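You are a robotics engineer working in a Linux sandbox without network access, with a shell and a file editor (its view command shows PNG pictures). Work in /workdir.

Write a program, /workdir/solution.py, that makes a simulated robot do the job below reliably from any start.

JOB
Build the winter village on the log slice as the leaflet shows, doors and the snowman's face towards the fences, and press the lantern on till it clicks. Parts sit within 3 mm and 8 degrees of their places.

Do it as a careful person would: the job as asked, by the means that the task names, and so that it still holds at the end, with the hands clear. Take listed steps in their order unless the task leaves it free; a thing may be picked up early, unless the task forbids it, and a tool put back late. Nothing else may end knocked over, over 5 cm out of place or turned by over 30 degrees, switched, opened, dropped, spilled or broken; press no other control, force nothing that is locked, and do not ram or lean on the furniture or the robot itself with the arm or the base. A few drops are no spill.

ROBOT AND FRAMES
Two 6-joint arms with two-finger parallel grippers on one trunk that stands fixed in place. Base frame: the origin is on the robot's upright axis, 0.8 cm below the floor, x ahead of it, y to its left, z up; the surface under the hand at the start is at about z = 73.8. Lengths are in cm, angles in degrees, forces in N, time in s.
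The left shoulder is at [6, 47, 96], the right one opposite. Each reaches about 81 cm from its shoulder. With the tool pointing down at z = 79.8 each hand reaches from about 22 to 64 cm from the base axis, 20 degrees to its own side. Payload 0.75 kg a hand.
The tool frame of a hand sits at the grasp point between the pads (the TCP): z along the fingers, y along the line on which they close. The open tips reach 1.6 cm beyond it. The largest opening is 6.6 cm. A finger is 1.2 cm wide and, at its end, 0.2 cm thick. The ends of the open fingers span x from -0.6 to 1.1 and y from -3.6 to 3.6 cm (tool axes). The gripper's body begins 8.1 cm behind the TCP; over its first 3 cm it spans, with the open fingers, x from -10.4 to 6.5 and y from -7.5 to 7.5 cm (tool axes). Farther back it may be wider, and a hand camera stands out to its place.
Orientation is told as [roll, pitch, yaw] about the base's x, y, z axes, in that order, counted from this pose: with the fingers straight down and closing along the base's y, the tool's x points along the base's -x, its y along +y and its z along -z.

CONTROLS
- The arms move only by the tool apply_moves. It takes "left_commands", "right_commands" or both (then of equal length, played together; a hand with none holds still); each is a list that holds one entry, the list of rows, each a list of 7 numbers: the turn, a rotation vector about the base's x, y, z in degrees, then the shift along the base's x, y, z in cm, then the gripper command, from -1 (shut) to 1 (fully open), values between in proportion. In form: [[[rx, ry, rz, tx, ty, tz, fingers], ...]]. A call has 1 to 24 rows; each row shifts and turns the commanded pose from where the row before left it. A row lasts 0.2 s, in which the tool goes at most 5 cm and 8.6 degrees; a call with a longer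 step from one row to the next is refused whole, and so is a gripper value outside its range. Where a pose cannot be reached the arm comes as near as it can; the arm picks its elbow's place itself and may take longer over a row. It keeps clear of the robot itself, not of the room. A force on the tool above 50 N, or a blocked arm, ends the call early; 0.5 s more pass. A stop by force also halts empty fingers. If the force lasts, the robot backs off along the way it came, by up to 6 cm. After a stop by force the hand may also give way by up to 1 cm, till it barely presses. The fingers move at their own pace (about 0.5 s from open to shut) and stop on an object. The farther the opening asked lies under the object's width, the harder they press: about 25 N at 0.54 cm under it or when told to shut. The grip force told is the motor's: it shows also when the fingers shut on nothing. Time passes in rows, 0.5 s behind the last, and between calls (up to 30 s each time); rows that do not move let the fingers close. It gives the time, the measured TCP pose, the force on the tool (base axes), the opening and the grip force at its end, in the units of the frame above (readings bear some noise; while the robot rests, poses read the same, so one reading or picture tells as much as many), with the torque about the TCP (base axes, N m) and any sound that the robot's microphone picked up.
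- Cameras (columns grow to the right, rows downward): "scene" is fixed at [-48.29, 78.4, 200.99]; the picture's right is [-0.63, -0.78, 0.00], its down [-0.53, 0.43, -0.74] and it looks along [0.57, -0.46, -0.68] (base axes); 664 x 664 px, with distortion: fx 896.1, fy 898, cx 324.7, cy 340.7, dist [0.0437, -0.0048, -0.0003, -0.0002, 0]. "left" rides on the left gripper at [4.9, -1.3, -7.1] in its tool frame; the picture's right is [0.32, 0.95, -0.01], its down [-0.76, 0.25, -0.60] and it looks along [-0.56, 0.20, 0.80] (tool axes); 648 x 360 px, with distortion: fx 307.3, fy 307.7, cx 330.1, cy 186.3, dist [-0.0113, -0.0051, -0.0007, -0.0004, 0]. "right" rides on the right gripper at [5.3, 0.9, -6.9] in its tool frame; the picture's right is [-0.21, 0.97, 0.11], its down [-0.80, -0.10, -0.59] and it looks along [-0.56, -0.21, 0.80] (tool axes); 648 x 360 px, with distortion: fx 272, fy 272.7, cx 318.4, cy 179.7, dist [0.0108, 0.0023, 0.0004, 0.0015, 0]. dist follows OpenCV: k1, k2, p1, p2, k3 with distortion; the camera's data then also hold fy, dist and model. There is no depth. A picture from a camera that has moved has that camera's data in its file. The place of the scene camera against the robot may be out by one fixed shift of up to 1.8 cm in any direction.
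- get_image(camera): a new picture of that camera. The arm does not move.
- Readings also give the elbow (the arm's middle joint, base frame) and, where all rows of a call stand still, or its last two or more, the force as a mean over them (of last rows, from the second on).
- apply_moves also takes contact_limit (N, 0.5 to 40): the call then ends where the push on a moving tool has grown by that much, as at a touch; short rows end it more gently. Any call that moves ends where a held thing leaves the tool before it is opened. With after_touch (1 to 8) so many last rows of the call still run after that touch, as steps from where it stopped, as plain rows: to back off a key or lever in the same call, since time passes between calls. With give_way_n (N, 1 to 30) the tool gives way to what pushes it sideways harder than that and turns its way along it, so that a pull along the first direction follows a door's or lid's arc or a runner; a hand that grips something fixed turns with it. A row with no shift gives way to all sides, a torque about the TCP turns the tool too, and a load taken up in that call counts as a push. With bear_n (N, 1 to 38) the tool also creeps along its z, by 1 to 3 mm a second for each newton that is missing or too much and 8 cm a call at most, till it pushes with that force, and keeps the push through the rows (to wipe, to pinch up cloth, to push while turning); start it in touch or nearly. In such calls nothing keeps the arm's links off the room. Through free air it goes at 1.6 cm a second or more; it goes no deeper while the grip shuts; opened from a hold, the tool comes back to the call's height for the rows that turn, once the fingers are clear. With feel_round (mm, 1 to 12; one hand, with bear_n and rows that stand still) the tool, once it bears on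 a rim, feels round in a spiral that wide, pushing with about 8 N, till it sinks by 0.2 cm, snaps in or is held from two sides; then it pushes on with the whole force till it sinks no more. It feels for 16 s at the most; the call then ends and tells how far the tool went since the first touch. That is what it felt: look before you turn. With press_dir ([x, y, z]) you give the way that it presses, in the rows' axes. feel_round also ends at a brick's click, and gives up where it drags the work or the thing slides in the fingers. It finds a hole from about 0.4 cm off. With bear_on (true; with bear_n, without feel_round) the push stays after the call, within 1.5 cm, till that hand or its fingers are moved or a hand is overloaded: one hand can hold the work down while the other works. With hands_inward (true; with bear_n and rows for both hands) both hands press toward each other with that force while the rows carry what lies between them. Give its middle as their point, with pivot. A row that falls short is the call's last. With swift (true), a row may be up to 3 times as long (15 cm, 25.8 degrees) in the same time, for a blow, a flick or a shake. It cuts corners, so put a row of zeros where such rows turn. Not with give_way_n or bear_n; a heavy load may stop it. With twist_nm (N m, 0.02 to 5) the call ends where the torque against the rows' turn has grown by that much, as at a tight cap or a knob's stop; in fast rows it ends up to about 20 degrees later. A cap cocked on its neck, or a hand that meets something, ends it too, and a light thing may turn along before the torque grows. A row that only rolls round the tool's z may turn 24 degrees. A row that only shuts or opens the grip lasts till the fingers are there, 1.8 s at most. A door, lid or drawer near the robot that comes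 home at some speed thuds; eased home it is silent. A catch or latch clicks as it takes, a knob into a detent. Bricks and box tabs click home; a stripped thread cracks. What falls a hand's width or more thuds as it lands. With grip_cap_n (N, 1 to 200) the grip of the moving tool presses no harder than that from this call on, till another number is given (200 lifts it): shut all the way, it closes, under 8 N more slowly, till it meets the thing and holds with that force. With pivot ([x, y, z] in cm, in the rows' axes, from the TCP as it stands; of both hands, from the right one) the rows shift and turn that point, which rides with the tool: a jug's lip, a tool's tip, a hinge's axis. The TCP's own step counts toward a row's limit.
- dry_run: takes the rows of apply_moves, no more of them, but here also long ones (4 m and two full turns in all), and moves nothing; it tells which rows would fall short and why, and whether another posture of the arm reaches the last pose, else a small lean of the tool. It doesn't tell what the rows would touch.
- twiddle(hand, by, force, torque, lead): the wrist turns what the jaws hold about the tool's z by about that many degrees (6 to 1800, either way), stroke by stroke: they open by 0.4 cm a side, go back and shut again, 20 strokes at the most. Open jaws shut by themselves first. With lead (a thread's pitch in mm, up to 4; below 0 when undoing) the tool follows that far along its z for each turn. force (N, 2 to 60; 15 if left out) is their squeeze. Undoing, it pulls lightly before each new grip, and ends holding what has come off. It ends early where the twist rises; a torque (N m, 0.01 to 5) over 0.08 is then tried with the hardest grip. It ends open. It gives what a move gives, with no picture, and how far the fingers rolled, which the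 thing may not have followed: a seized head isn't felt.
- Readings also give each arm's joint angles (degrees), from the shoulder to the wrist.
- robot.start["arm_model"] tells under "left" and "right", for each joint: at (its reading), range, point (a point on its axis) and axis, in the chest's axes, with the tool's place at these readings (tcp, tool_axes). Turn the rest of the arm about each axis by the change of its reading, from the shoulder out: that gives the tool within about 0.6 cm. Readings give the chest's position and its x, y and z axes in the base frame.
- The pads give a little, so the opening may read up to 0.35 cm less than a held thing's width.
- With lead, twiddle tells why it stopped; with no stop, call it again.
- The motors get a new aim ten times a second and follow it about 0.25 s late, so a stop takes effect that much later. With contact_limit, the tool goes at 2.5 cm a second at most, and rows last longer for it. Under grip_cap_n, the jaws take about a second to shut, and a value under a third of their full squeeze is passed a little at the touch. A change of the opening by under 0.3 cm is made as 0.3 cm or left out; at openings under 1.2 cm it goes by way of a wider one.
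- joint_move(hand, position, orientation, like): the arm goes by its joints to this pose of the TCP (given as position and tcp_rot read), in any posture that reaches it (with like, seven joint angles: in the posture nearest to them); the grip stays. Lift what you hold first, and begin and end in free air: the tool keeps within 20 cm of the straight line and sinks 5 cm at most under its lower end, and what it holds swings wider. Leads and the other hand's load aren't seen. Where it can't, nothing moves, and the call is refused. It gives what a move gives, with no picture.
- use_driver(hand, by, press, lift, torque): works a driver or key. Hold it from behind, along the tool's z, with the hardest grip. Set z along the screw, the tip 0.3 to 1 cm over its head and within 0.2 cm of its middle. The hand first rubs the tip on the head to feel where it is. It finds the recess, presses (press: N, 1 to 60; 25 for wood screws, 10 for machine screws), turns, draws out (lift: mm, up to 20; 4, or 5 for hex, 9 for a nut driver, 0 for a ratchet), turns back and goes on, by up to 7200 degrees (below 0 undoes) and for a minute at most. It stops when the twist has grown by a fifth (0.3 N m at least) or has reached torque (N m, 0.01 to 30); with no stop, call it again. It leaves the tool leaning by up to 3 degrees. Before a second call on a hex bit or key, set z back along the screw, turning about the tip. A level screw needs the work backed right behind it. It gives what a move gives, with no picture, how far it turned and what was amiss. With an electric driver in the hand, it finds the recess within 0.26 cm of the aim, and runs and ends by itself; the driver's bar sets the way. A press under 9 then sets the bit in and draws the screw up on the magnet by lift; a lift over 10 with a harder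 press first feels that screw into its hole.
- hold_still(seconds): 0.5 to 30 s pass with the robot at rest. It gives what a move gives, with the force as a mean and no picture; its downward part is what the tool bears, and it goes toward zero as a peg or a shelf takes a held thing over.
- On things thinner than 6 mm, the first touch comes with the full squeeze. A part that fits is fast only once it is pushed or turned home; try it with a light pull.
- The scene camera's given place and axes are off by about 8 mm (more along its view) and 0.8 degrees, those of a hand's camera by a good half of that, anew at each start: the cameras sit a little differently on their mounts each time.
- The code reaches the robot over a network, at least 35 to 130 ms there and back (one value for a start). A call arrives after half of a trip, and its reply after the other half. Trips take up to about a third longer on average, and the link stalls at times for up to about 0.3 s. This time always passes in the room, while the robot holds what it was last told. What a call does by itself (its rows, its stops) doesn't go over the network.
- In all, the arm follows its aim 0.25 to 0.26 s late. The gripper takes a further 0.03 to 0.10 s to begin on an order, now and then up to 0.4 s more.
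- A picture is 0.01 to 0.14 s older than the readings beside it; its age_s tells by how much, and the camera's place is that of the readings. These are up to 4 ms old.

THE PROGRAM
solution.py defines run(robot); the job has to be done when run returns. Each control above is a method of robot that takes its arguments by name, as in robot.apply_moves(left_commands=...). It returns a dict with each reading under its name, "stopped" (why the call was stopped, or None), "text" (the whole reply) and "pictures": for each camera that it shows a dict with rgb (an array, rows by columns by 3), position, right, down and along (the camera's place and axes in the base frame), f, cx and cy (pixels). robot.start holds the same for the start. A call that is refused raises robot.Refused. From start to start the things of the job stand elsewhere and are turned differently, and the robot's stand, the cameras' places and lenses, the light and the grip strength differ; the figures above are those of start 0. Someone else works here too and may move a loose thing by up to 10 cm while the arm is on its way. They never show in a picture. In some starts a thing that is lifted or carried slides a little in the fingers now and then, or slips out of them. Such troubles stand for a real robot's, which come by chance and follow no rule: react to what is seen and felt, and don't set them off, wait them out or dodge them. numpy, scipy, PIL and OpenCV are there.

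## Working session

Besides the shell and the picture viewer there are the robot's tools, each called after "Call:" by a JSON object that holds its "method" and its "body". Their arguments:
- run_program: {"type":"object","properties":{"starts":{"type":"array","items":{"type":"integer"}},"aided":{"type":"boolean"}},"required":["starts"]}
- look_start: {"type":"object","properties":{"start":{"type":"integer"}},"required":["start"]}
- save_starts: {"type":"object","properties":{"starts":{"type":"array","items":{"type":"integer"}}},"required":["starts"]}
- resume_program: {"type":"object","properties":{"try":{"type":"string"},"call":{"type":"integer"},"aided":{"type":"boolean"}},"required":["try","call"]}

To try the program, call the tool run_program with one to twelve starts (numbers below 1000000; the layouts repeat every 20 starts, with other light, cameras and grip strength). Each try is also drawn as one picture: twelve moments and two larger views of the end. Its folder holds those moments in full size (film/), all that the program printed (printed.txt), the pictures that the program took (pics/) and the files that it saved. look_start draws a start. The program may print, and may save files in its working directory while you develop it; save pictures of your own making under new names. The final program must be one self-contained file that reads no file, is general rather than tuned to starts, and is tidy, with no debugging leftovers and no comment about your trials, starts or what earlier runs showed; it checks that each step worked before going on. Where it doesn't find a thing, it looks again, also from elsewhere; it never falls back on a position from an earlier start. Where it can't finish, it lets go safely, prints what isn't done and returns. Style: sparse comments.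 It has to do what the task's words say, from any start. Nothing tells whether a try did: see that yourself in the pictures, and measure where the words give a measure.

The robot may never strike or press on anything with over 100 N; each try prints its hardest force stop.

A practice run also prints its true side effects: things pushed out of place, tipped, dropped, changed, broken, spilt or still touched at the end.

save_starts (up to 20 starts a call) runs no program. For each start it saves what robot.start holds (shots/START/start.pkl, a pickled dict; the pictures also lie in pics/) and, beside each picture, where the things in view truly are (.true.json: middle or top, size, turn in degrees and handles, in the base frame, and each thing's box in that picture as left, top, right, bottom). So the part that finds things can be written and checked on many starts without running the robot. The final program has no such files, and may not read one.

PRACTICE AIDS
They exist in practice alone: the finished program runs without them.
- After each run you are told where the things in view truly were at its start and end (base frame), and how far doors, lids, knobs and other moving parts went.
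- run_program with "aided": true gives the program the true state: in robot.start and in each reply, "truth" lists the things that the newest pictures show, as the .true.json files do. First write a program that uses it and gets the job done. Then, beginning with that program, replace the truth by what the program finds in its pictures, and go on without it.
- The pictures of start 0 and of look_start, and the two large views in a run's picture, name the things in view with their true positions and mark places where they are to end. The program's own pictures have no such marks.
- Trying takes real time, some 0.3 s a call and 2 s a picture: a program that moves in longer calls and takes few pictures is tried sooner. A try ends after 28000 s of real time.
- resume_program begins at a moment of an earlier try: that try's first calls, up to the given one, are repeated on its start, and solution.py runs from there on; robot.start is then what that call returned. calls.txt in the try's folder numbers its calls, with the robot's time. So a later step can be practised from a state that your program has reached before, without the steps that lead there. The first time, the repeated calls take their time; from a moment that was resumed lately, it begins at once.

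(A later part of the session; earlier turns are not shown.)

View /workdir/tmp/m0.jpg

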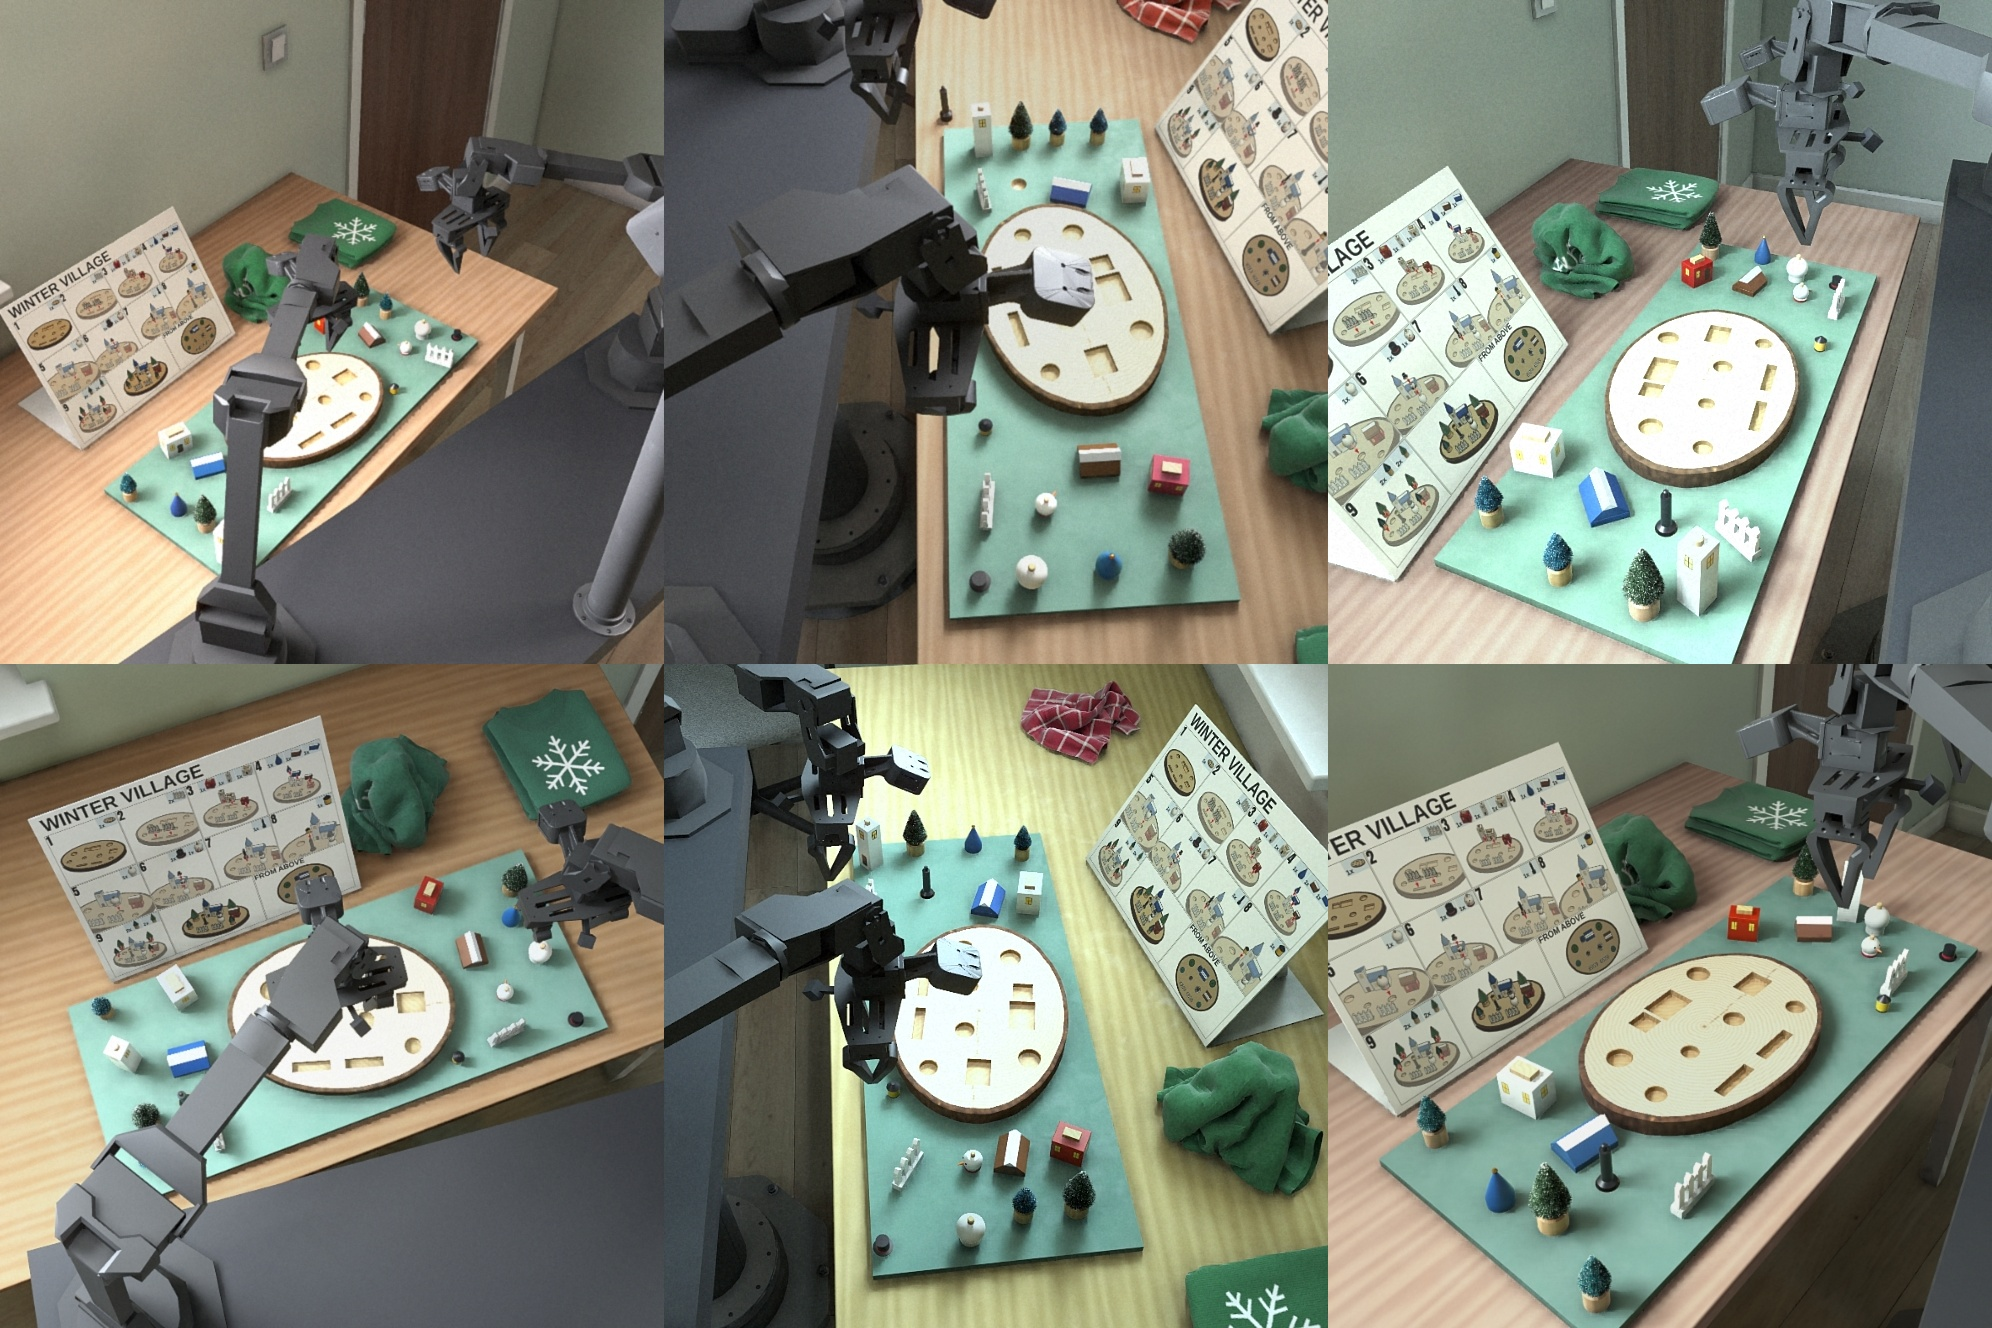

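View /workdir/tmp/m6.jpg

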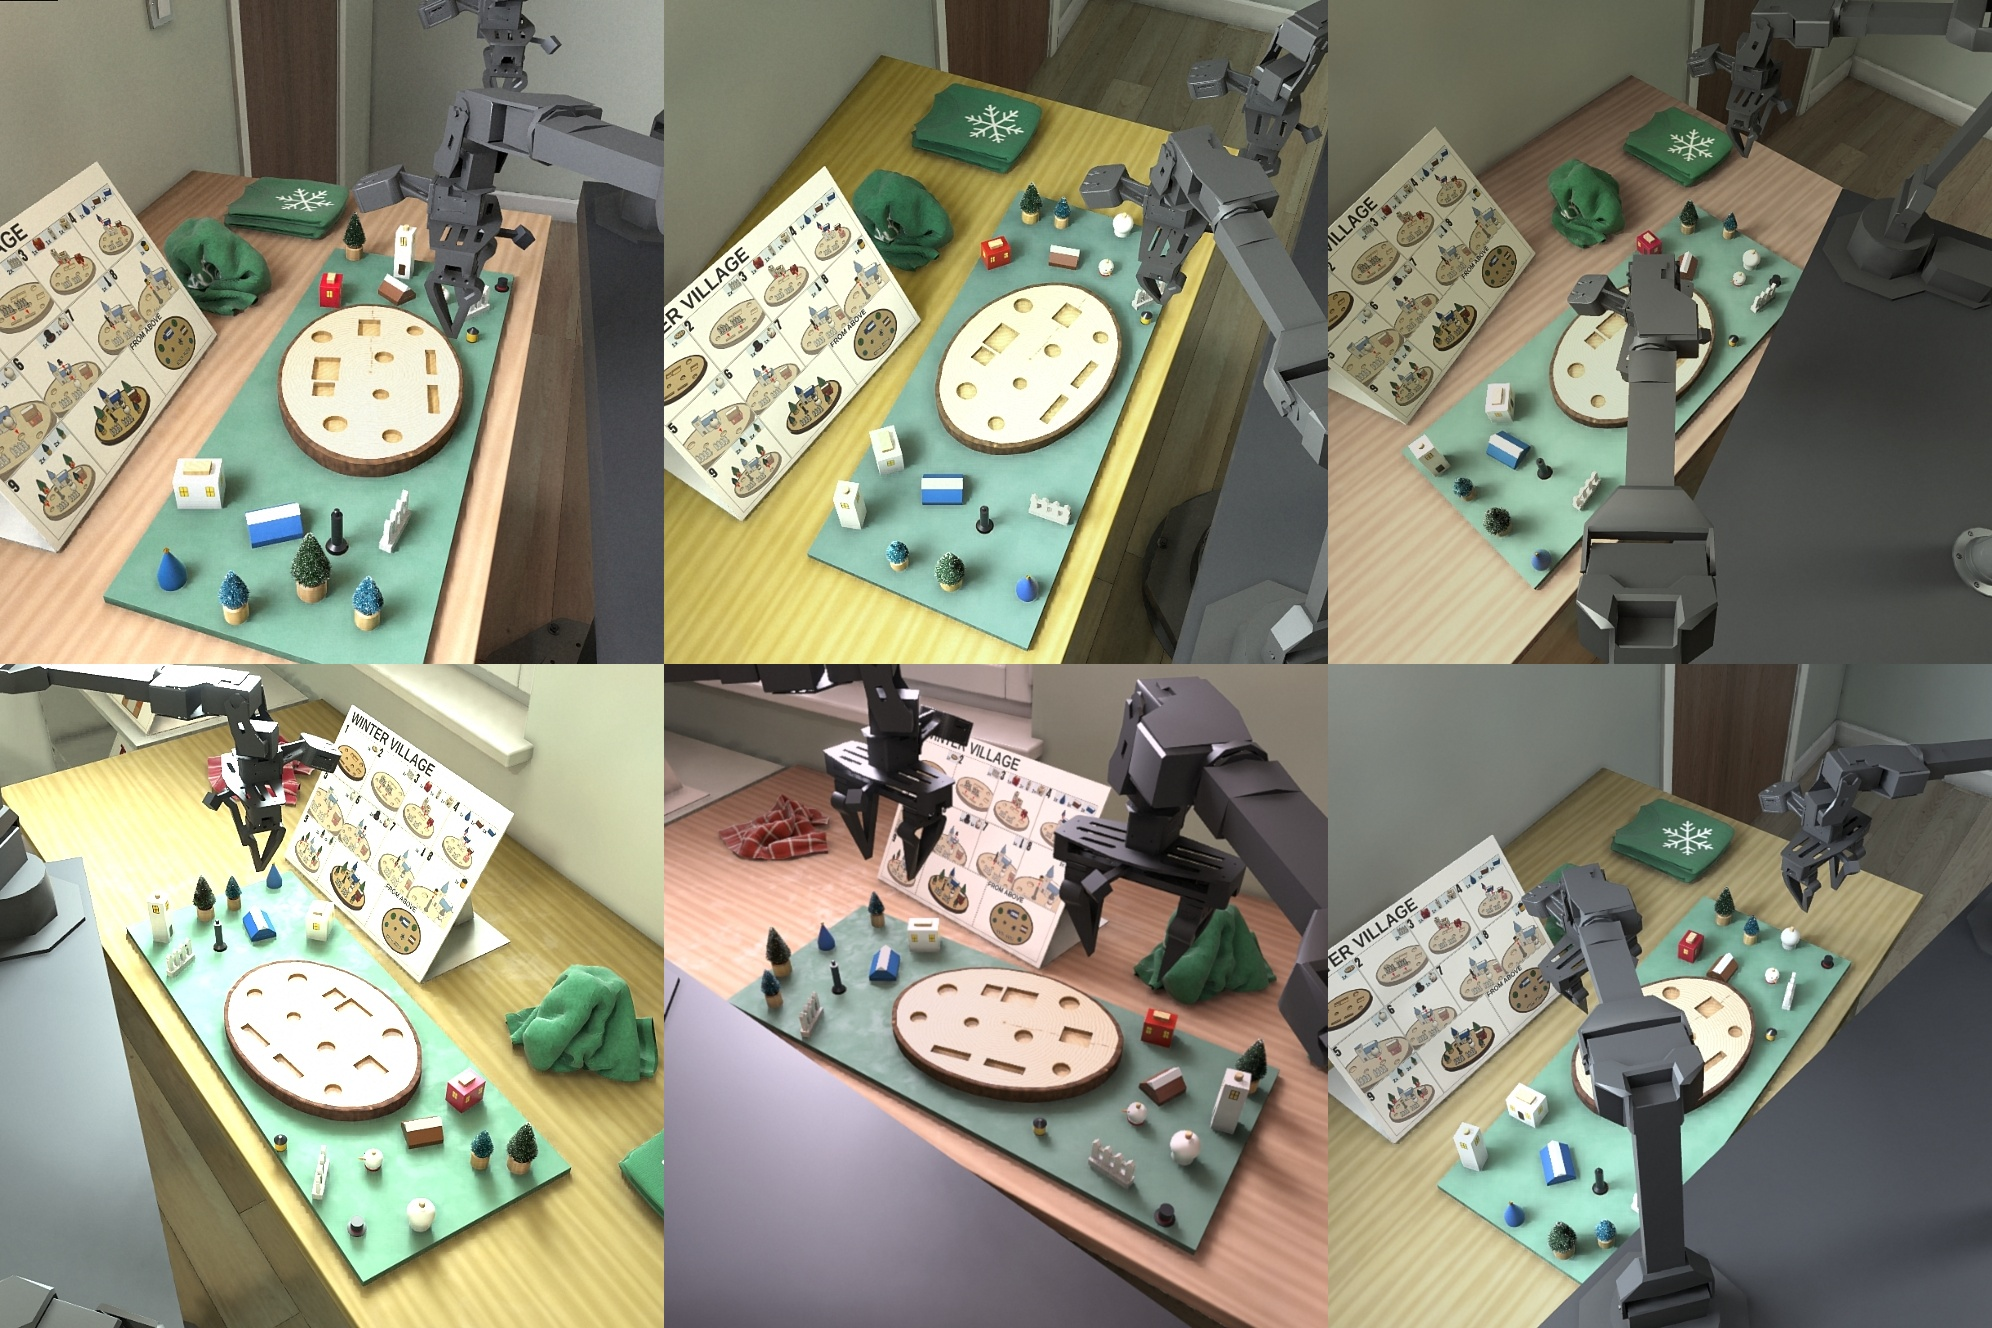

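View /workdir/tmp/m12.jpg

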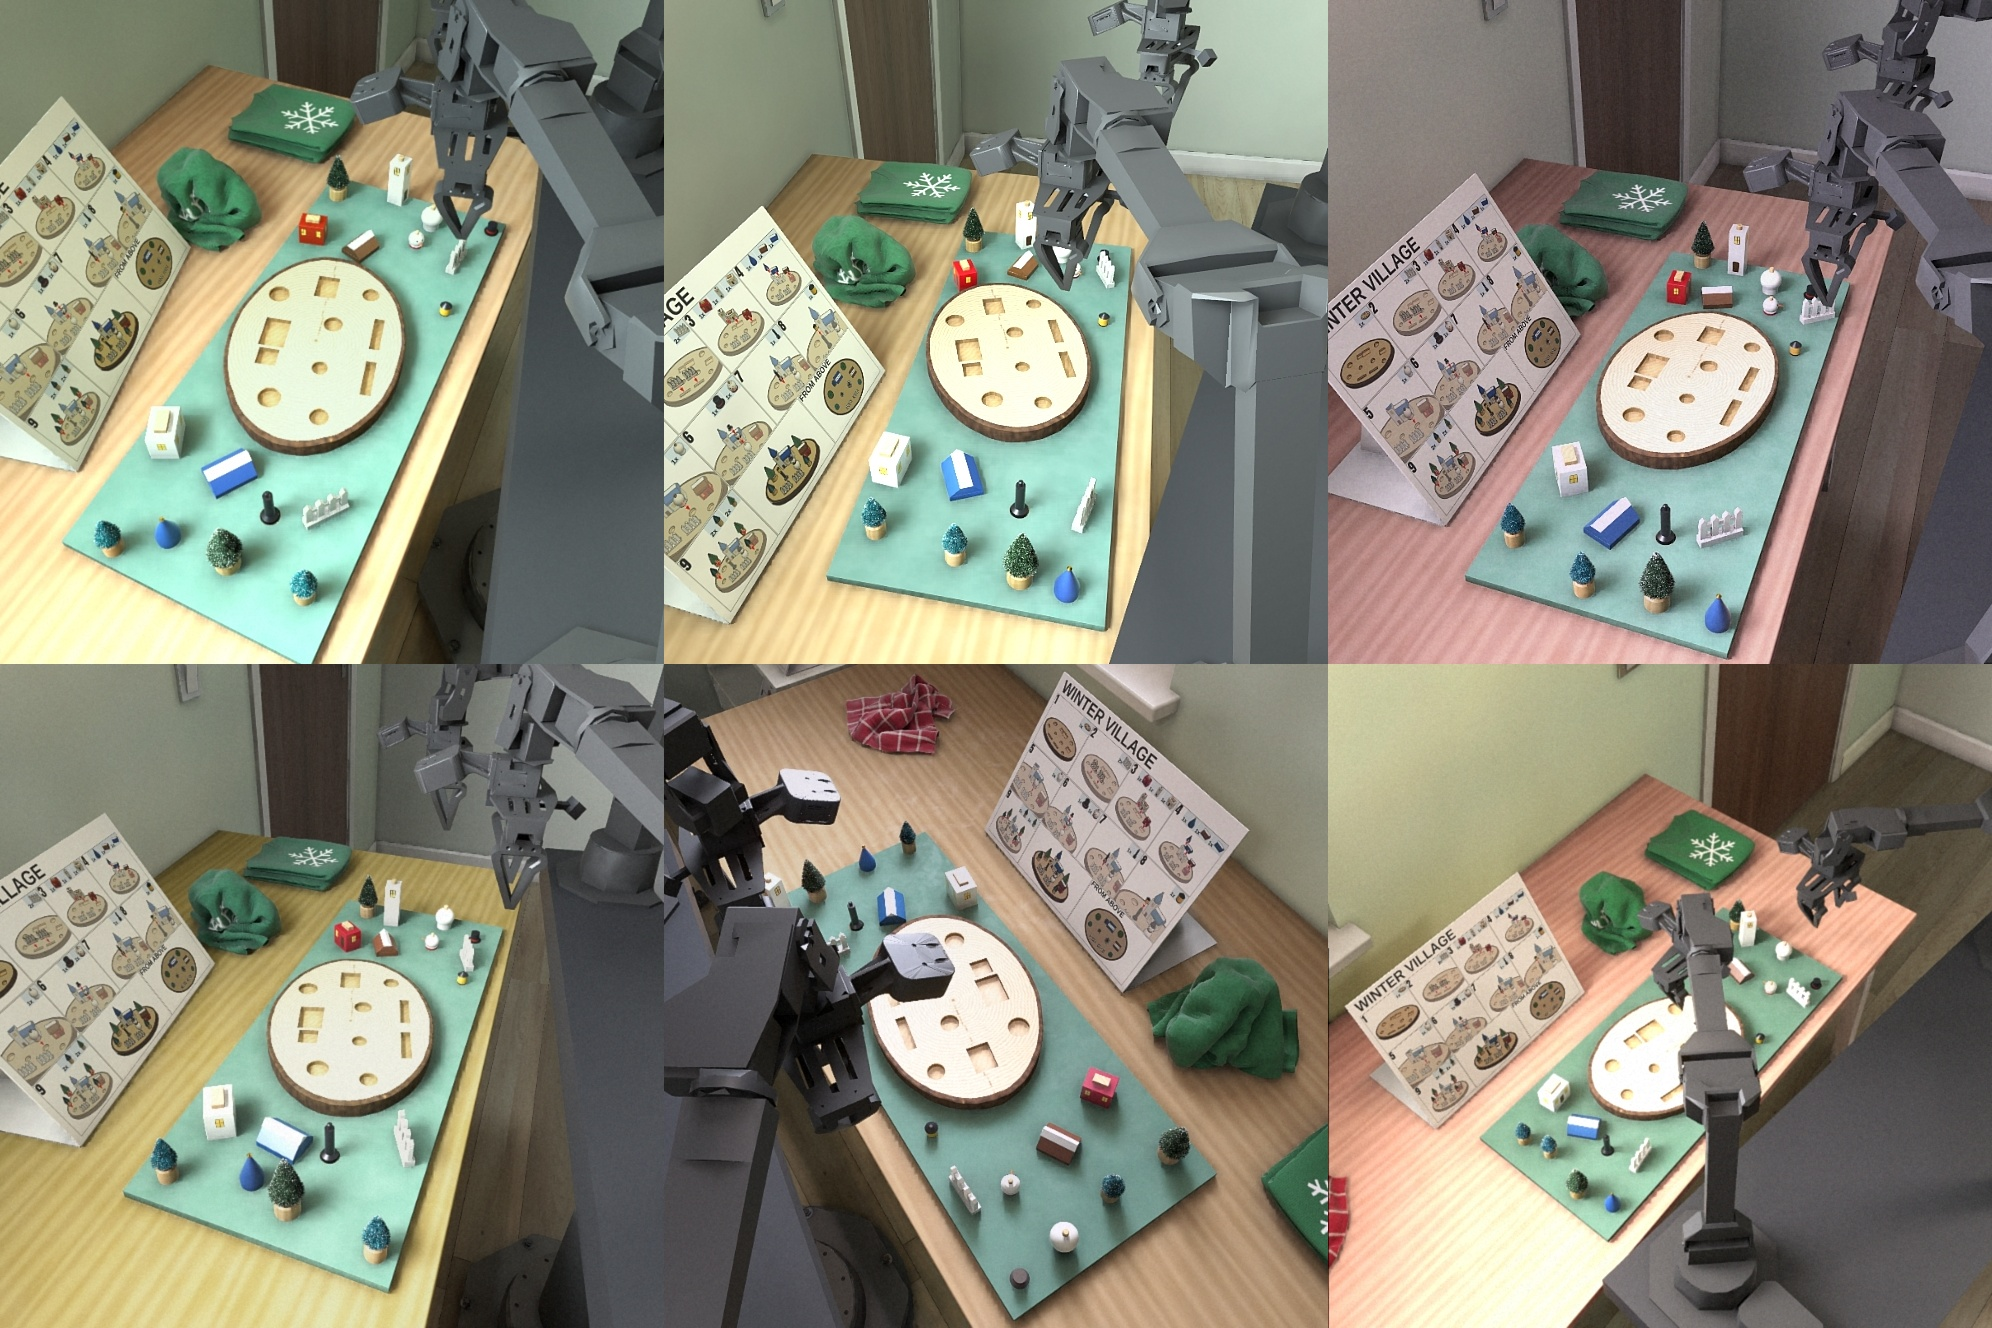

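```bash
cd /workdir && python3 - <<'E'
import json, numpy as np
names={}
for s in range(20):
    t=json.load(open(f'/workdir/shots/{s}/pics/000_scene.true.json'))['things']
    L=t[0]; a=np.radians(L['yaw']+90); R=np.array([[np.cos(a),np.sin(a)],[-np.sin(a),np.cos(a)]])
    for i,x in enumerate(t[1:]):
        p=R@(np.array(x['centre'][:2])-L['centre'][:2])
        names.setdefault((i,x['name']),[]).append((s,p,x['centre'],(x['yaw']-L['yaw']+180)%360-180))
for n,l in names.items():
    print(n)
    print('  rel',' '.join(f'({p[0]:.0f},{p[1]:.0f};{y:.0f})' for s,p,c,y in l))
    C=np.array([c for s,p,c,y in l]); 
    dl=np.hypot(C[:,0]-6,C[:,1]-47); dr=np.hypot(C[:,0]-6,C[:,1]+47)
    d=np.minimum(dl,dr)
    print('  abs x',C[:,0].min(),C[:,0].max(),'y',C[:,1].min(),C[:,1].max(),'dist to nearest shoulder',d.min().round(),d.max().round())
E
```

```text
(0, 'white church')
  rel (8,24;-7) (16,18;165) (15,18;92) (5,25;-58) (6,25;-3) (9,21;99) (18,21;94) (7,25;-124) (9,23;46) (16,20;-55) (16,20;-162) (5,24;-71) (15,18;-169) (19,19;156) (7,23;-142) (16,19;-167) (9,20;-177) (6,23;19) (19,16;157) (9,25;97)
  abs x 46.8 63.0 y 7.8 40.7 dist to nearest shoulder 43.0 62.0
(1, 'white tower')
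  rel (-18,31;109) (-4,32;-98) (-7,30;66) (-5,32;154) (-20,32;50) (1,-35;118) (-5,-30;-106) (4,35;119) (9,37;-6) (-5,35;125) (-6,-32;-91) (3,36;119) (-7,-36;-21) (-9,-32;-73) (4,-33;-84) (-7,-34;172) (-20,28;-55) (13,-33;61) (-1,32;-138) (6,34;-107)
  abs x 26.9 63.0 y -38.3 46.7 dist to nearest shoulder 22.0 58.0
(2, 'red cottage')
  rel (16,-19;179) (3,-27;-116) (8,-28;-34) (18,-15;-117) (13,-20;-109) (10,-22;121) (7,-21;177) (18,-14;150) (14,-19;-98) (8,-22;-91) (7,-21;178) (13,-19;20) (5,-23;89) (4,-20;-171) (10,-22;8) (2,-25;-146) (14,-21;-135) (14,-23;170) (5,-24;-155) (15,-20;-127)
  abs x 48.3 66.2 y -35.0 -1.0 dist to nearest shoulder 44.0 72.0
(3, 'blue church roof')
  rel (0,23;-20) (7,19;-121) (6,22;36) (-5,23;12) (-0,24;171) (-1,21;172) (10,25;109) (-3,24;128) (2,28;103) (8,27;-21) (8,23;108) (-6,27;64) (6,21;-48) (10,22;6) (-1,28;164) (7,22;61) (-3,22;167) (-3,22;131) (9,19;113) (-1,24;45)
  abs x 36.5 55.6 y 13.8 43.8 dist to nearest shoulder 32.0 54.0
(4, 'brown cottage roof')
  rel (7,-24;-101) (-4,-23;-103) (-1,-28;162) (9,-21;99) (5,-22;-6) (3,-28;-51) (-4,-23;-138) (9,-22;114) (6,-21;-153) (-1,-22;62) (-3,-23;52) (6,-20;-164) (-3,-22;147) (-7,-23;-37) (4,-23;116) (-6,-24;-172) (6,-25;40) (7,-26;86) (-3,-24;144) (6,-21;62)
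  abs x 39.6 60.0 y -34.1 -4.9 dist to nearest shoulder 36.0 63.0
(5, 'blue spire')
  rel (-4,32;-63) (-7,-35;132) (-1,-38;81) (14,-28;-166) (-3,37;-80) (0,31;151) (19,32;80) (-21,29;29) (-15,36;44) (18,35;139) (11,36;-66) (-8,36;-8) (11,30;49) (-0,39;48) (-18,36;-115) (10,27;-116) (-4,33;82) (-19,27;12) (10,30;-88) (-1,34;-78)
  abs x 24.7 58.6 y -32.0 55.2 dist to nearest shoulder 23.0 55.0
(6, 'tall green fir')
  rel (-10,30;-30) (2,32;59) (-3,33;-72) (-14,29;-82) (-13,35;166) (-5,30;2) (5,33;-170) (-12,34;-100) (-7,36;113) (4,35;-85) (2,39;30) (-17,34;96) (3,32;-114) (5,37;154) (-10,36;-22) (6,31;21) (-14,30;-52) (-13,30;-91) (4,33;-12) (-9,31;-99)
  abs x 26.1 51.3 y 24.4 50.5 dist to nearest shoulder 20.0 47.0
(7, 'tall green fir')
  rel (18,-30;-67) (1,-36;-31) (8,-36;-170) (19,-28;-100) (14,-28;-5) (10,-37;-156) (4,-36;106) (19,-26;92) (12,-30;65) (5,-34;-39) (1,-34;41) (16,-29;123) (4,-35;59) (1,-31;-172) (10,-32;-169) (-2,-37;-111) (18,-32;-153) (18,-34;63) (3,-34;146) (17,-29;-11)
  abs x 43.9 66.8 y -44.3 -13.4 dist to nearest shoulder 38.0 67.0
(8, 'small teal spruce')
  rel (3,37;-178) (14,29;-44) (17,27;-45) (-20,29;164) (5,35;131) (-14,33;-131) (12,36;-106) (-5,36;-90) (1,37;21) (2,-30;-163) (-5,36;-148) (-20,29;121) (-6,34;-18) (21,28;39) (-2,38;8) (20,27;145) (4,34;136) (-3,30;137) (-3,-34;-50) (-21,32;103)
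  abs x 22.8 63.3 y -23.8 49.0 dist to nearest shoulder 18.0 64.0
(9, 'small teal spruce')
  rel (11,-31;87) (8,31;171) (7,32;80) (3,36;-78) (7,-30;57) (12,31;121) (-1,36;19) (14,-28;29) (5,-34;-79) (9,34;57) (20,30;162) (8,-29;64) (17,33;160) (12,33;122) (9,35;34) (-4,36;111) (9,-34;-147) (2,32;15) (22,26;20) (8,-29;48)
  abs x 35.6 68.2 y -46.8 51.0 dist to nearest shoulder 30.0 63.0
(10, 'snowman body')
  rel (1,-33;35) (-16,-33;-101) (-8,-33;-6) (7,-31;-56) (1,-33;-77) (-4,-35;173) (-12,-29;-59) (4,-33;61) (-3,-31;-2) (-10,-32;139) (-13,-27;76) (3,-34;-108) (-13,-30;1) (-14,-26;-59) (-3,-29;63) (-17,-33;106) (1,-37;-86) (5,-36;13) (-15,-32;-122) (3,-32;88)
  abs x 28.5 53.1 y -41.2 -17.4 dist to nearest shoulder 23.0 52.0
(11, 'snowman head')
  rel (0,-27;-160) (-11,-26;-145) (-10,-27;31) (2,-25;169) (0,-24;24) (-6,-29;-14) (-10,-22;164) (1,-24;-38) (-4,-25;-108) (-9,-21;-41) (-9,-21;-81) (-1,-25;-28) (-12,-25;-58) (-16,-20;-63) (-6,-23;14) (-14,-25;155) (-2,-28;-118) (0,-27;-175) (-12,-26;111) (1,-24;-167)
  abs x 29.1 50.6 y -35.8 -7.4 dist to nearest shoulder 26.0 56.0
(12, 'top hat')
  rel (-4,-38;-15) (-21,-32;100) (-14,-33;160) (-3,-35;-27) (-9,-35;178) (-15,-35;94) (-21,-27;104) (-5,-35;24) (-10,-30;147) (-17,-27;144) (-22,-27;78) (-5,-35;-44) (-23,-31;-175) (-22,-24;-89) (-10,-30;-163) (-22,-28;-150) (-6,-39;-12) (-5,-36;104) (-19,-31;30) (-7,-36;-27)
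  abs x 22.4 46.5 y -39.3 -15.8 dist to nearest shoulder 18.0 46.0
(13, 'lamp post')
  rel (-9,23;52) (-7,43;-79) (-2,23;132) (-12,24;79) (-10,26;162) (-6,23;-36) (3,27;-122) (-11,25;59) (-5,26;89) (1,27;145) (1,28;171) (-13,24;-81) (0,25;128) (3,28;164) (-8,27;161) (2,23;152) (-9,21;144) (-9,22;-3) (3,24;3) (-9,25;-27)
  abs x 27.4 49.2 y 14.1 41.9 dist to nearest shoulder 22.0 48.0
(14, 'short picket fence')
  rel (-14,17;15) (-6,22;-4) (-10,22;-124) (-16,19;101) (-19,21;172) (-14,19;-176) (-4,25;157) (-17,18;-73) (-12,24;-171) (-7,27;-73) (-7,28;99) (-18,20;-166) (-6,24;-51) (-5,30;147) (-14,25;134) (-8,22;11) (-14,16;-84) (-15,18;21) (-6,26;-166) (-17,22;53)
  abs x 23.5 40.8 y 14.0 38.4 dist to nearest shoulder 23.0 43.0
```

```bash
cd /workdir && mkdir -p dev && cat > dev/base0.py <<'E'
import pickle, time
import numpy as np, cv2
from scipy.spatial.transform import Rotation as Rot
R0=np.diag([-1.,1,-1])
def rpy(r): return Rot.from_euler('xyz',r,degrees=True).as_matrix()@R0
class Bot:
    def __init__(s,robot):
        s.r=robot; s.last=robot.start; s.log=[]; s.grip={'left':1,'right':1}
        s.keep('start',robot.start)
    def keep(s,tag,o):
        s.log.append((tag,o))
    def pose(s,h): return np.array(s.last[h+'_position']),rpy(s.last[h+'_tcp_rot'])
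    def rows(s,h,rows,tag='',**k):
        t=time.time()
        s.last=s.r.apply_moves(**{h+'_commands':[[list(map(float,r)) for r in rows]]},**k)
        s.keep('move '+tag,{a:b for a,b in s.last.items() if a!='pictures'})
        o=s.last
        print(tag,h,len(rows),'t',o['time_s'],o[h+'_position'],o[h+'_tcp_rot'],'F',o[h+'_wrist_force'],'w',o[h+'_gripper_width'],o[h+'_finger_force'],o['stopped'],list(o['pictures']),'%.1f'%(time.time()-t))
        return s.last
    def go(s,h,p,r=None,step=4.,**k):
        p0,Rc=s.pose(h)
        R=Rc if r is None else rpy(r)
        d=np.array(p)-p0; w=Rot.from_matrix(R@Rc.T).as_rotvec(degrees=True)
        n=int(max(1,np.ceil(np.linalg.norm(d)/step),np.ceil(np.linalg.norm(w)/8)))
        return s.rows(h,[[*(w/n),*(d/n),s.grip[h]]]*n,tag='go %s %s'%(np.round(p,2),r),**k)
    def pic(s,c,tag=''):
        t=time.time()
        o=s.r.get_image(camera=c); s.keep('pic '+c+' '+tag,o); print('pic',c,tag,len(s.log)-1,'%.1f'%(time.time()-t)); return o
    def save(s):
        pickle.dump(s.log,open('log.pkl','wb'))
E
cat dev/base0.py > solution.py; cat >> solution.py <<'E'
def run(robot):
    b=Bot(robot)
    try:
        print(robot.start.keys()); print([a for a in dir(robot) if not a.startswith('_')])
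        print(robot.start['truth'])
        o=b.rows('left',[[0,0,0,0,0,0,1]]); print(o['text']); print(o.keys())
        b.rows('left',[[0,0,0,0,0,0,1]])
        b.rows('left',[[0,0,0,0,0,1,1]])
        b.rows('left',[[0,0,0,0,0,1,1]])
        b.rows('left',[[0,0,0,0,0,-1,1]])
        b.rows('left',[[0,0,0,0,0,-1,1]])
        for i in range(5): b.rows('left',[[0,0,0,0.1,0,0,1]])
        for i in range(5): b.rows('left',[[0,0,0,-0.1,0,0,1]])
        b.go('left',[50,12,103],[0,-25,0]); o=b.pic('left','leaflet'); print(o['text']); print(o.keys()); print(o['truth'])
        b.go('left',[58,20,101],[0,-30,-10]); b.pic('left','leaflet')
        b.go('left',[58,8,101],[0,-30,-10]); b.pic('left','leaflet')
        b.go('left',[58,-2,101],[0,-30,-10]); b.pic('left','leaflet')
        b.pic('scene')
        b.go('left',[35,30,105],[0,0,0])
        b.pic('scene')
    finally: b.save()
E
```

```text
(no output)
```

Call:
{"method": "run_program", "body": {"starts": [0], "aided": true}}

```text
start 0: the program ran to its end; ended at 22 s after 27 calls; force stops 0; side effects: none; picture: runs/003_start0/film.png
truly, at the start (base frame, cm): log slice middle [45.0, 4.1, 76.2], turned -90.0 degrees; white church middle [52.8, 28.5, 77.6], turned -97.0 degrees; white tower middle [26.9, 35.1, 79.6], turned 19.0 degrees; red cottage middle [61.3, -14.9, 77.3], turned 89.0 degrees; blue church roof middle [45.4, 26.7, 76.5], turned -110.0 degrees; brown cottage roof middle [52.2, -19.9, 76.5], turned 169.0 degrees; blue spire middle [40.5, 36.0, 77.5], turned -153.0 degrees; tall green fir middle [34.6, 34.2, 79.4], turned -120.0 degrees; tall green fir middle [62.6, -25.9, 79.4], turned -157.0 degrees; small teal spruce middle [48.4, 41.0, 78.4], turned 92.0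 degrees; small teal spruce middle [55.8, -27.1, 78.4], turned -3.0 degrees; snowman body middle [46.1, -28.8, 77.4], turned -55.0 degrees; snowman head middle [45.1, -22.5, 76.6], turned 110.0 degrees; top hat middle [41.1, -34.2, 75.9], turned -105.0 degrees; lamp post middle [35.8, 26.8, 77.5], turned -38.0 degrees; short picket fence middle [30.8, 21.2, 77.1], turned -75.0 degrees
truly, at the end (base frame, cm): log slice middle [45.0, 4.1, 76.2], turned -90.0 degrees; white church middle [52.8, 28.5, 77.6], turned -97.0 degrees; red cottage middle [61.3, -14.9, 77.3], turned 89.0 degrees; brown cottage roof middle [52.2, -19.9, 76.5], turned 169.0 degrees; blue spire middle [40.5, 36.0, 77.5], turned -153.0 degrees; tall green fir middle [34.6, 34.2, 79.4], turned -120.0 degrees; tall green fir middle [62.6, -25.9, 79.4], turned -157.0 degrees; small teal spruce middle [48.4, 41.0, 78.4], turned 92.0 degrees; small teal spruce middle [55.8, -27.1, 78.4], turned -3.0 degrees; snowman body middle [46.1, -28.8, 77.4], turned -55.0 degrees; snowman head middle [45.1, -22.5, 76.6], turned 110.0 degrees; top hat middle [41.1, -34.2, 75.9], turned -105.0 degrees; short picket fence middle [30.8, 21.2, 77.1], turned -75.0 degrees; short picket fence middle [38.2, -25.9, 77.1], turned -154.0 degrees; yellow lantern middle [37.7, -12.8, 76.2], turned -136.0 degrees; green project board middle [45.4, 3.3, 74.4], turned -78.0 degrees
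.9, 35.1, 79.6], 'size': [2.8, 2.8, 9.2], 'yaw': 19.0, 'tilt': 0, 'foot_top_z': [75.0, 84.2]}, {'name': 'red cottage', 'centre': [61.3, -14.9, 77.3], 'size': [4.2, 3.2, 4.5], 'yaw': 89.0, 'tilt': 0, 'foot_top_z': [75.0, 79.5]}, {'name': 'blue church roof', 'centre': [45.4, 26.7, 76.5], 'size': [5.6, 4.4, 3.0], 'yaw': -110.0, 'tilt': 0, 'foot_top_z': [75.0, 78.0]}, {'name': 'brown cottage roof', 'centre': [52.2, -19.9, 76.5], 'size': [4.8, 4.0, 3.0], 'yaw': 169.0, 'tilt': 0, 'foot_top_z': [75.0, 78.0]}, {'name': 'blue spire', 'centre': [40.5, 36.0, 77.5], 'size': [2.9, 2.9, 5.0], 'yaw': -153.0, 'tilt': 0, 'foot_top_z': [75.0, 80.0]}, {'name': 'tall green fir', 'centre': [34.6, 34.2, 79.4], 'size': [3.8, 3.8, 8.8], 'yaw': -120.0, 'tilt': 0, 'foot_top_z': [75.0, 83.8]}, {'name': 'tall green fir', 'centre': [62.6, -25.9, 79.4], 'size': [3.8, 3.8, 8.8], 'yaw': -157.0, 'tilt': 0, 'foot_top_z': [75.0, 83.8]}, {'name': 'small teal spruce', 'centre': [48.4, 41.0, 78.4], 'size': [2.9, 2.9, 6.8], 'yaw': 92.0, 'tilt': 0, 'foot_top_z': [75.0, 81.8]}, {'name': 'small teal spruce', 'centre': [55.8, -27.1, 78.4], 'size': [2.9, 2.9, 6.8], 'yaw': -3.0, 'tilt': 0, 'foot_top_z': [75.0, 81.8]}, {'name': 'snowman body', 'centre': [46.1, -28.8, 77.4], 'size': [3.5, 3.5, 4.7], 'yaw': -55.0, 'tilt': 0, 'foot_top_z': [75.0, 79.7]}, {'name': 'snowman head', 'centre': [45.1, -22.5, 76.6], 'size': [2.5, 3.2, 3.1], 'yaw': 110.0, 'tilt': 0, 'foot_top_z': [75.0, 78.1]}, {'name': 'top hat', 'centre': [41.1, -34.2, 75.9], 'size': [2.4, 2.3, 1.8], 'yaw': -105.0, 'tilt': 0, 'foot_top_z': [75.0, 76.8]}, {'name': 'short picket fence', 'centre': [30.8, 21.2, 77.1], 'size': [5.6, 1.4, 4.2], 'yaw': -75.0, 'tilt': 0, 'foot_top_z': [75.0, 79.2]}, {'name': 'short picket fence', 'centre': [38.2, -25.9, 77.1], 'size':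 [5.6, 1.4, 4.2], 'yaw': -154.0, 'tilt': 0, 'foot_top_z': [75.0, 79.2]}]
go [ 58  20 101] [0, -30, -10] left 3 t 16.8 [58.5, 19.71, 100.84] [-0.3, -30.1, -9.7] F [6.1, -3.0, 3.1] w 6.59 0.1 None [] 0.8
pic left leaflet 20 0.4
go [ 58   8 101] [0, -30, -10] left 3 t 18.1 [57.83, 8.31, 100.61] [-0.3, -30.2, -10.0] F [-14.5, 13.3, -6.2] w 6.59 0.0 None [] 0.8
pic left leaflet 22 0.4
go [ 58  -2 101] [0, -30, -10] left 3 t 19.2 [57.91, 7.67, 100.59] [-0.2, -30.2, -9.9] F [-9.9, 9.9, -3.5] w 6.59 0.1 None [] 0.6
pic left leaflet 24 0.4
pic scene  25 0.6
go [ 35  30 105] [0, 0, 0] left 9 t 22.0 [35.27, 29.52, 105.46] [0.5, -0.2, -0.3] F [8.9, -5.8, 3.2] w 6.59 0.0 None [] 1.4
pic scene  27 0.6
```

```bash
cd /workdir && ls runs/003_start0 runs/003_start0/*/ ; cut -c1-420 runs/003_start0/printed.txt | grep -v "^\[{'name"; head -5 runs/003_start0/calls.txt; python3 -c "
import pickle
L=pickle.load(open('runs/003_start0/log.pkl','rb'))
print(L[23][1]['text'])"
```

```text
runs/003_start0:
calls.txt
film
film.png
log.pkl
pics
printed.txt
solution.py

runs/003_start0/film/:
00_0s.png
01_5s.png
02_5s.png
03_10s.png
04_10s.png
05_15s.png
06_15s.png
07_19s.png
08_19s.png
09_22s.png
10_22s.png
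11_22s.png

runs/003_start0/pics/:
000_left.json
000_left.png
000_right.json
000_right.png
000_scene.json
000_scene.png
021_left.json
021_left.png
023_left.json
023_left.png
025_left.json
025_left.png
027_left.json
027_left.png
028_scene.json
028_scene.png
030_scene.json
030_scene.png
dict_keys(['stopped', 'text', 'time_s', 'left_position', 'left_tcp_rot', 'left_wrist_force', 'left_ft_torque', 'left_gripper_width', 'left_finger_force', 'left_joint angles', 'left_elbow', 'right_position', 'right_tcp_rot', 'right_wrist_force', 'right_ft_torque', 'right_gripper_width', 'right_finger_force', 'right_joint angles', 'right_elbow', 'chest position', 'chest axes', 'truth', 'pictures', 'arm_model'])
['Refused', 'start']
 left 1 t 0.8 [33.68, 11.23, 103.66] [0.5, 0.4, 0.0] F [5.2, -6.2, 5.3] w 6.59 0.1 None [] 0.5
time_s: 0.8
left_position: [33.68, 11.23, 103.66]
left_tcp_rot: [0.5, 0.4, 0.0]
left_wrist_force: [5.2, -6.2, 5.3]
left_mean force: [3.92, -5.35, 4.11]
left_ft_torque: [0.29, 0.13, 0.0]
left_gripper_width: 6.59
left_finger_force: 0.1
left_joint angles: [52.3, 19.2, 0.0, 68.4, 0.0, 93.1, 52.3]
left_elbow: [15.49, 34.7, 122.4]
right_position: [29.48, -19.71, 109.71]
right_tcp_rot: [-0.5, 0.3, -0.1]
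right_wrist_force: [0.5, 1.4, 1.2]
right_mean force: [0.52, 1.21, 1.42]
right_ft_torque: [-0.03, 0.03, 0.02]
right_gripper_width: 6.59
right_finger_force: 0.1
right_joint angles: [49.3, 0.9, 0.0, 81.8, 0.0, 97.8, 49.3]
right_elbow: [10.19, -42.09, 125.92]
left joints allow a turn about the tool's z of: [220.0, -120.0]
chest position: [0.01, -0.0, 96.0]
chest axes: [[1.0, 0.0, 0.0], [0.0, 1.0, 0.0], [0.0, 0.0, 1.0]]
dict_keys(['stopped', 'text', 'time_s', 'left_position', 'left_tcp_rot', 'left_wrist_force', 'left_mean force', 'left_ft_torque', 'left_gripper_width', 'left_finger_force', 'left_joint angles', 'left_elbow', 'right_position', 'right_tcp_rot', 'right_wrist_force', 'right_mean force', 'right_ft_torque', 'right_gripper_width', 'right_finger_force', 'right_joint angles', 'right_elbow', "left joints allow a turn about the
 left 1 t 1.7 [33.68, 11.23, 103.66] [0.5, 0.4, 0.0] F [4.0, -6.0, 5.6] w 6.59 0.1 None [] 0.5
 left 1 t 2.5 [33.58, 11.32, 104.32] [0.7, 0.5, 0.0] F [-4.3, 5.6, -5.7] w 6.59 0.0 None [] 0.5
 left 1 t 3.4 [33.58, 11.31, 105.5] [0.5, 0.3, 0.0] F [-6.4, 7.4, -6.7] w 6.59 0.1 None [] 0.5
 left 1 t 4.2 [33.64, 11.28, 104.98] [0.5, 0.3, 0.0] F [1.9, -2.8, 3.8] w 6.59 0.1 None [] 0.5
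 left 1 t 5.1 [33.62, 11.33, 103.8] [0.8, 0.5, 0.0] F [5.4, -5.3, 4.4] w 6.59 0.1 None [] 0.5
 left 1 t 5.9 [33.63, 11.32, 103.77] [0.8, 0.4, 0.0] F [-0.2, 0.2, 0.6] w 6.59 0.0 None [] 0.8
 left 1 t 6.8 [33.63, 11.32, 103.77] [0.8, 0.4, 0.0] F [-2.8, 3.7, -0.8] w 6.59 0.0 None [] 0.5
 left 1 t 7.6 [33.68, 11.36, 103.76] [0.8, 0.4, 0.0] F [-6.7, 8.4, -5.7] w 6.59 0.1 None [] 0.4
 left 1 t 8.4 [33.81, 11.34, 103.93] [0.5, 0.3, 0.0] F [-8.1, 9.5, -5.2] w 6.59 0.0 None [] 0.4
 left 1 t 9.3 [33.86, 11.38, 103.93] [0.5, 0.3, 0.0] F [-7.5, 7.7, -4.5] w 6.59 0.0 None [] 0.4
 left 1 t 10.1 [33.9, 11.37, 103.96] [0.5, 0.2, 0.0] F [-8.1, 11.2, -6.6] w 6.59 0.0 None [] 0.5
 left 1 t 11.0 [33.9, 11.37, 103.97] [0.5, 0.2, 0.0] F [-6.1, 7.7, -4.2] w 6.59 0.1 None [] 0.7
 left 1 t 11.8 [33.88, 11.36, 103.97] [0.5, 0.2, 0.0] F [-1.9, 3.1, -0.7] w 6.59 0.1 None [] 0.5
 left 1 t 12.7 [33.85, 11.33, 103.97] [0.5, 0.2, 0.0] F [3.0, -2.9, 3.7] w 6.59 0.0 None [] 0.5
 left 1 t 13.6 [33.81, 11.28, 103.96] [0.5, 0.2, 0.0] F [2.5, -3.0, 3.2] w 6.59 0.1 None [] 0.5
go [ 50  12 103] [0, -25, 0] left 5 t 15.3 [49.39, 12.08, 102.83] [0.0, -24.1, -0.3] F [-10.8, 10.2, -4.7] w 6.59 0.1 None [] 0.9
pic left leaflet 18 0.9
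taken
dict_keys(['stopped', 'text', 'taken', 'truth', 'pictures'])
go [ 58  20 101] [0, -30, -10] left 3 t 16.8 [58.5, 19.71, 100.84] [-0.3, -30.1, -9.7] F [6.1, -3.0, 3.1] w 6.59 0.1 None [] 0.8
pic left leaflet 20 0.4
go [ 58   8 101] [0, -30, -10] left 3 t 18.1 [57.83, 8.31, 100.61] [-0.3, -30.2, -10.0] F [-14.5, 13.3, -6.2] w 6.59 0.0 None [] 0.8
pic left leaflet 22 0.4
go [ 58  -2 101] [0, -30, -10] left 3 t 19.2 [57.91, 7.67, 100.59] [-0.2, -30.2, -9.9] F [-9.9, 9.9, -3.5] w 6.59 0.1 None [] 0.6
pic left leaflet 24 0.4
pic scene  25 0.6
go [ 35  30 105] [0, 0, 0] left 9 t 22.0 [35.27, 29.52, 105.46] [0.5, -0.2, -0.3] F [8.9, -5.8, 3.2] w 6.59 0.0 None [] 1.4
pic scene  27 0.6
1 0.8 s apply_moves
2 1.7 s apply_moves
3 2.5 s apply_moves
4 3.4 s apply_moves
5 4.2 s apply_moves
time_s: 19.2
left_position: [57.91, 7.67, 100.59]
left_tcp_rot: [-0.2, -30.2, -9.9]
left_wrist_force: [-9.9, 9.9, -3.5]
left_ft_torque: [-0.25, -0.19, -0.08]
left_gripper_width: 6.59
left_finger_force: 0.1
left_joint angles: [41.8, 53.7, 0.0, 19.1, -15.4, 81.1, 30.6]
left_elbow: [26.7, 28.6, 109.0]
left hand out of reach, approached as far as the arm can: row 1 (row 1: the arm is stretched; short by 2.7 cm and 0.0 degrees)
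right_position: [29.48, -19.71, 109.71]
right_tcp_rot: [-0.5, 0.3, -0.1]
right_wrist_force: [1.5, 2.5, 1.4]
right_ft_torque: [-0.01, 0.01, 0.05]
right_gripper_width: 6.59
right_finger_force: 0.0
right_joint angles: [49.3, 0.9, 0.0, 81.8, 0.0, 97.8, 49.3]
right_elbow: [10.19, -42.09, 125.92]
left joints allow a turn about the tool's z of: [200.0, -140.0]
chest position: [0.01, -0.0, 96.0]
chest axes: [[1.0, 0.0, 0.0], [0.0, 1.0, 0.0], [0.0, 0.0, 1.0]]
```

```bash
cd /workdir && python3 -c "
import cv2,numpy as np
ims=[cv2.resize(cv2.rotate(cv2.imread(f'runs/003_start0/pics/{n}_left.png'),cv2.ROTATE_180),None,fx=1.5,fy=1.5,interpolation=cv2.INTER_CUBIC) for n in ['021','023','025','027']]
cv2.imwrite('tmp/a.jpg',np.vstack([np.hstack(ims[:2]),np.hstack(ims[2:])]))"
```

```text
(no output)
```

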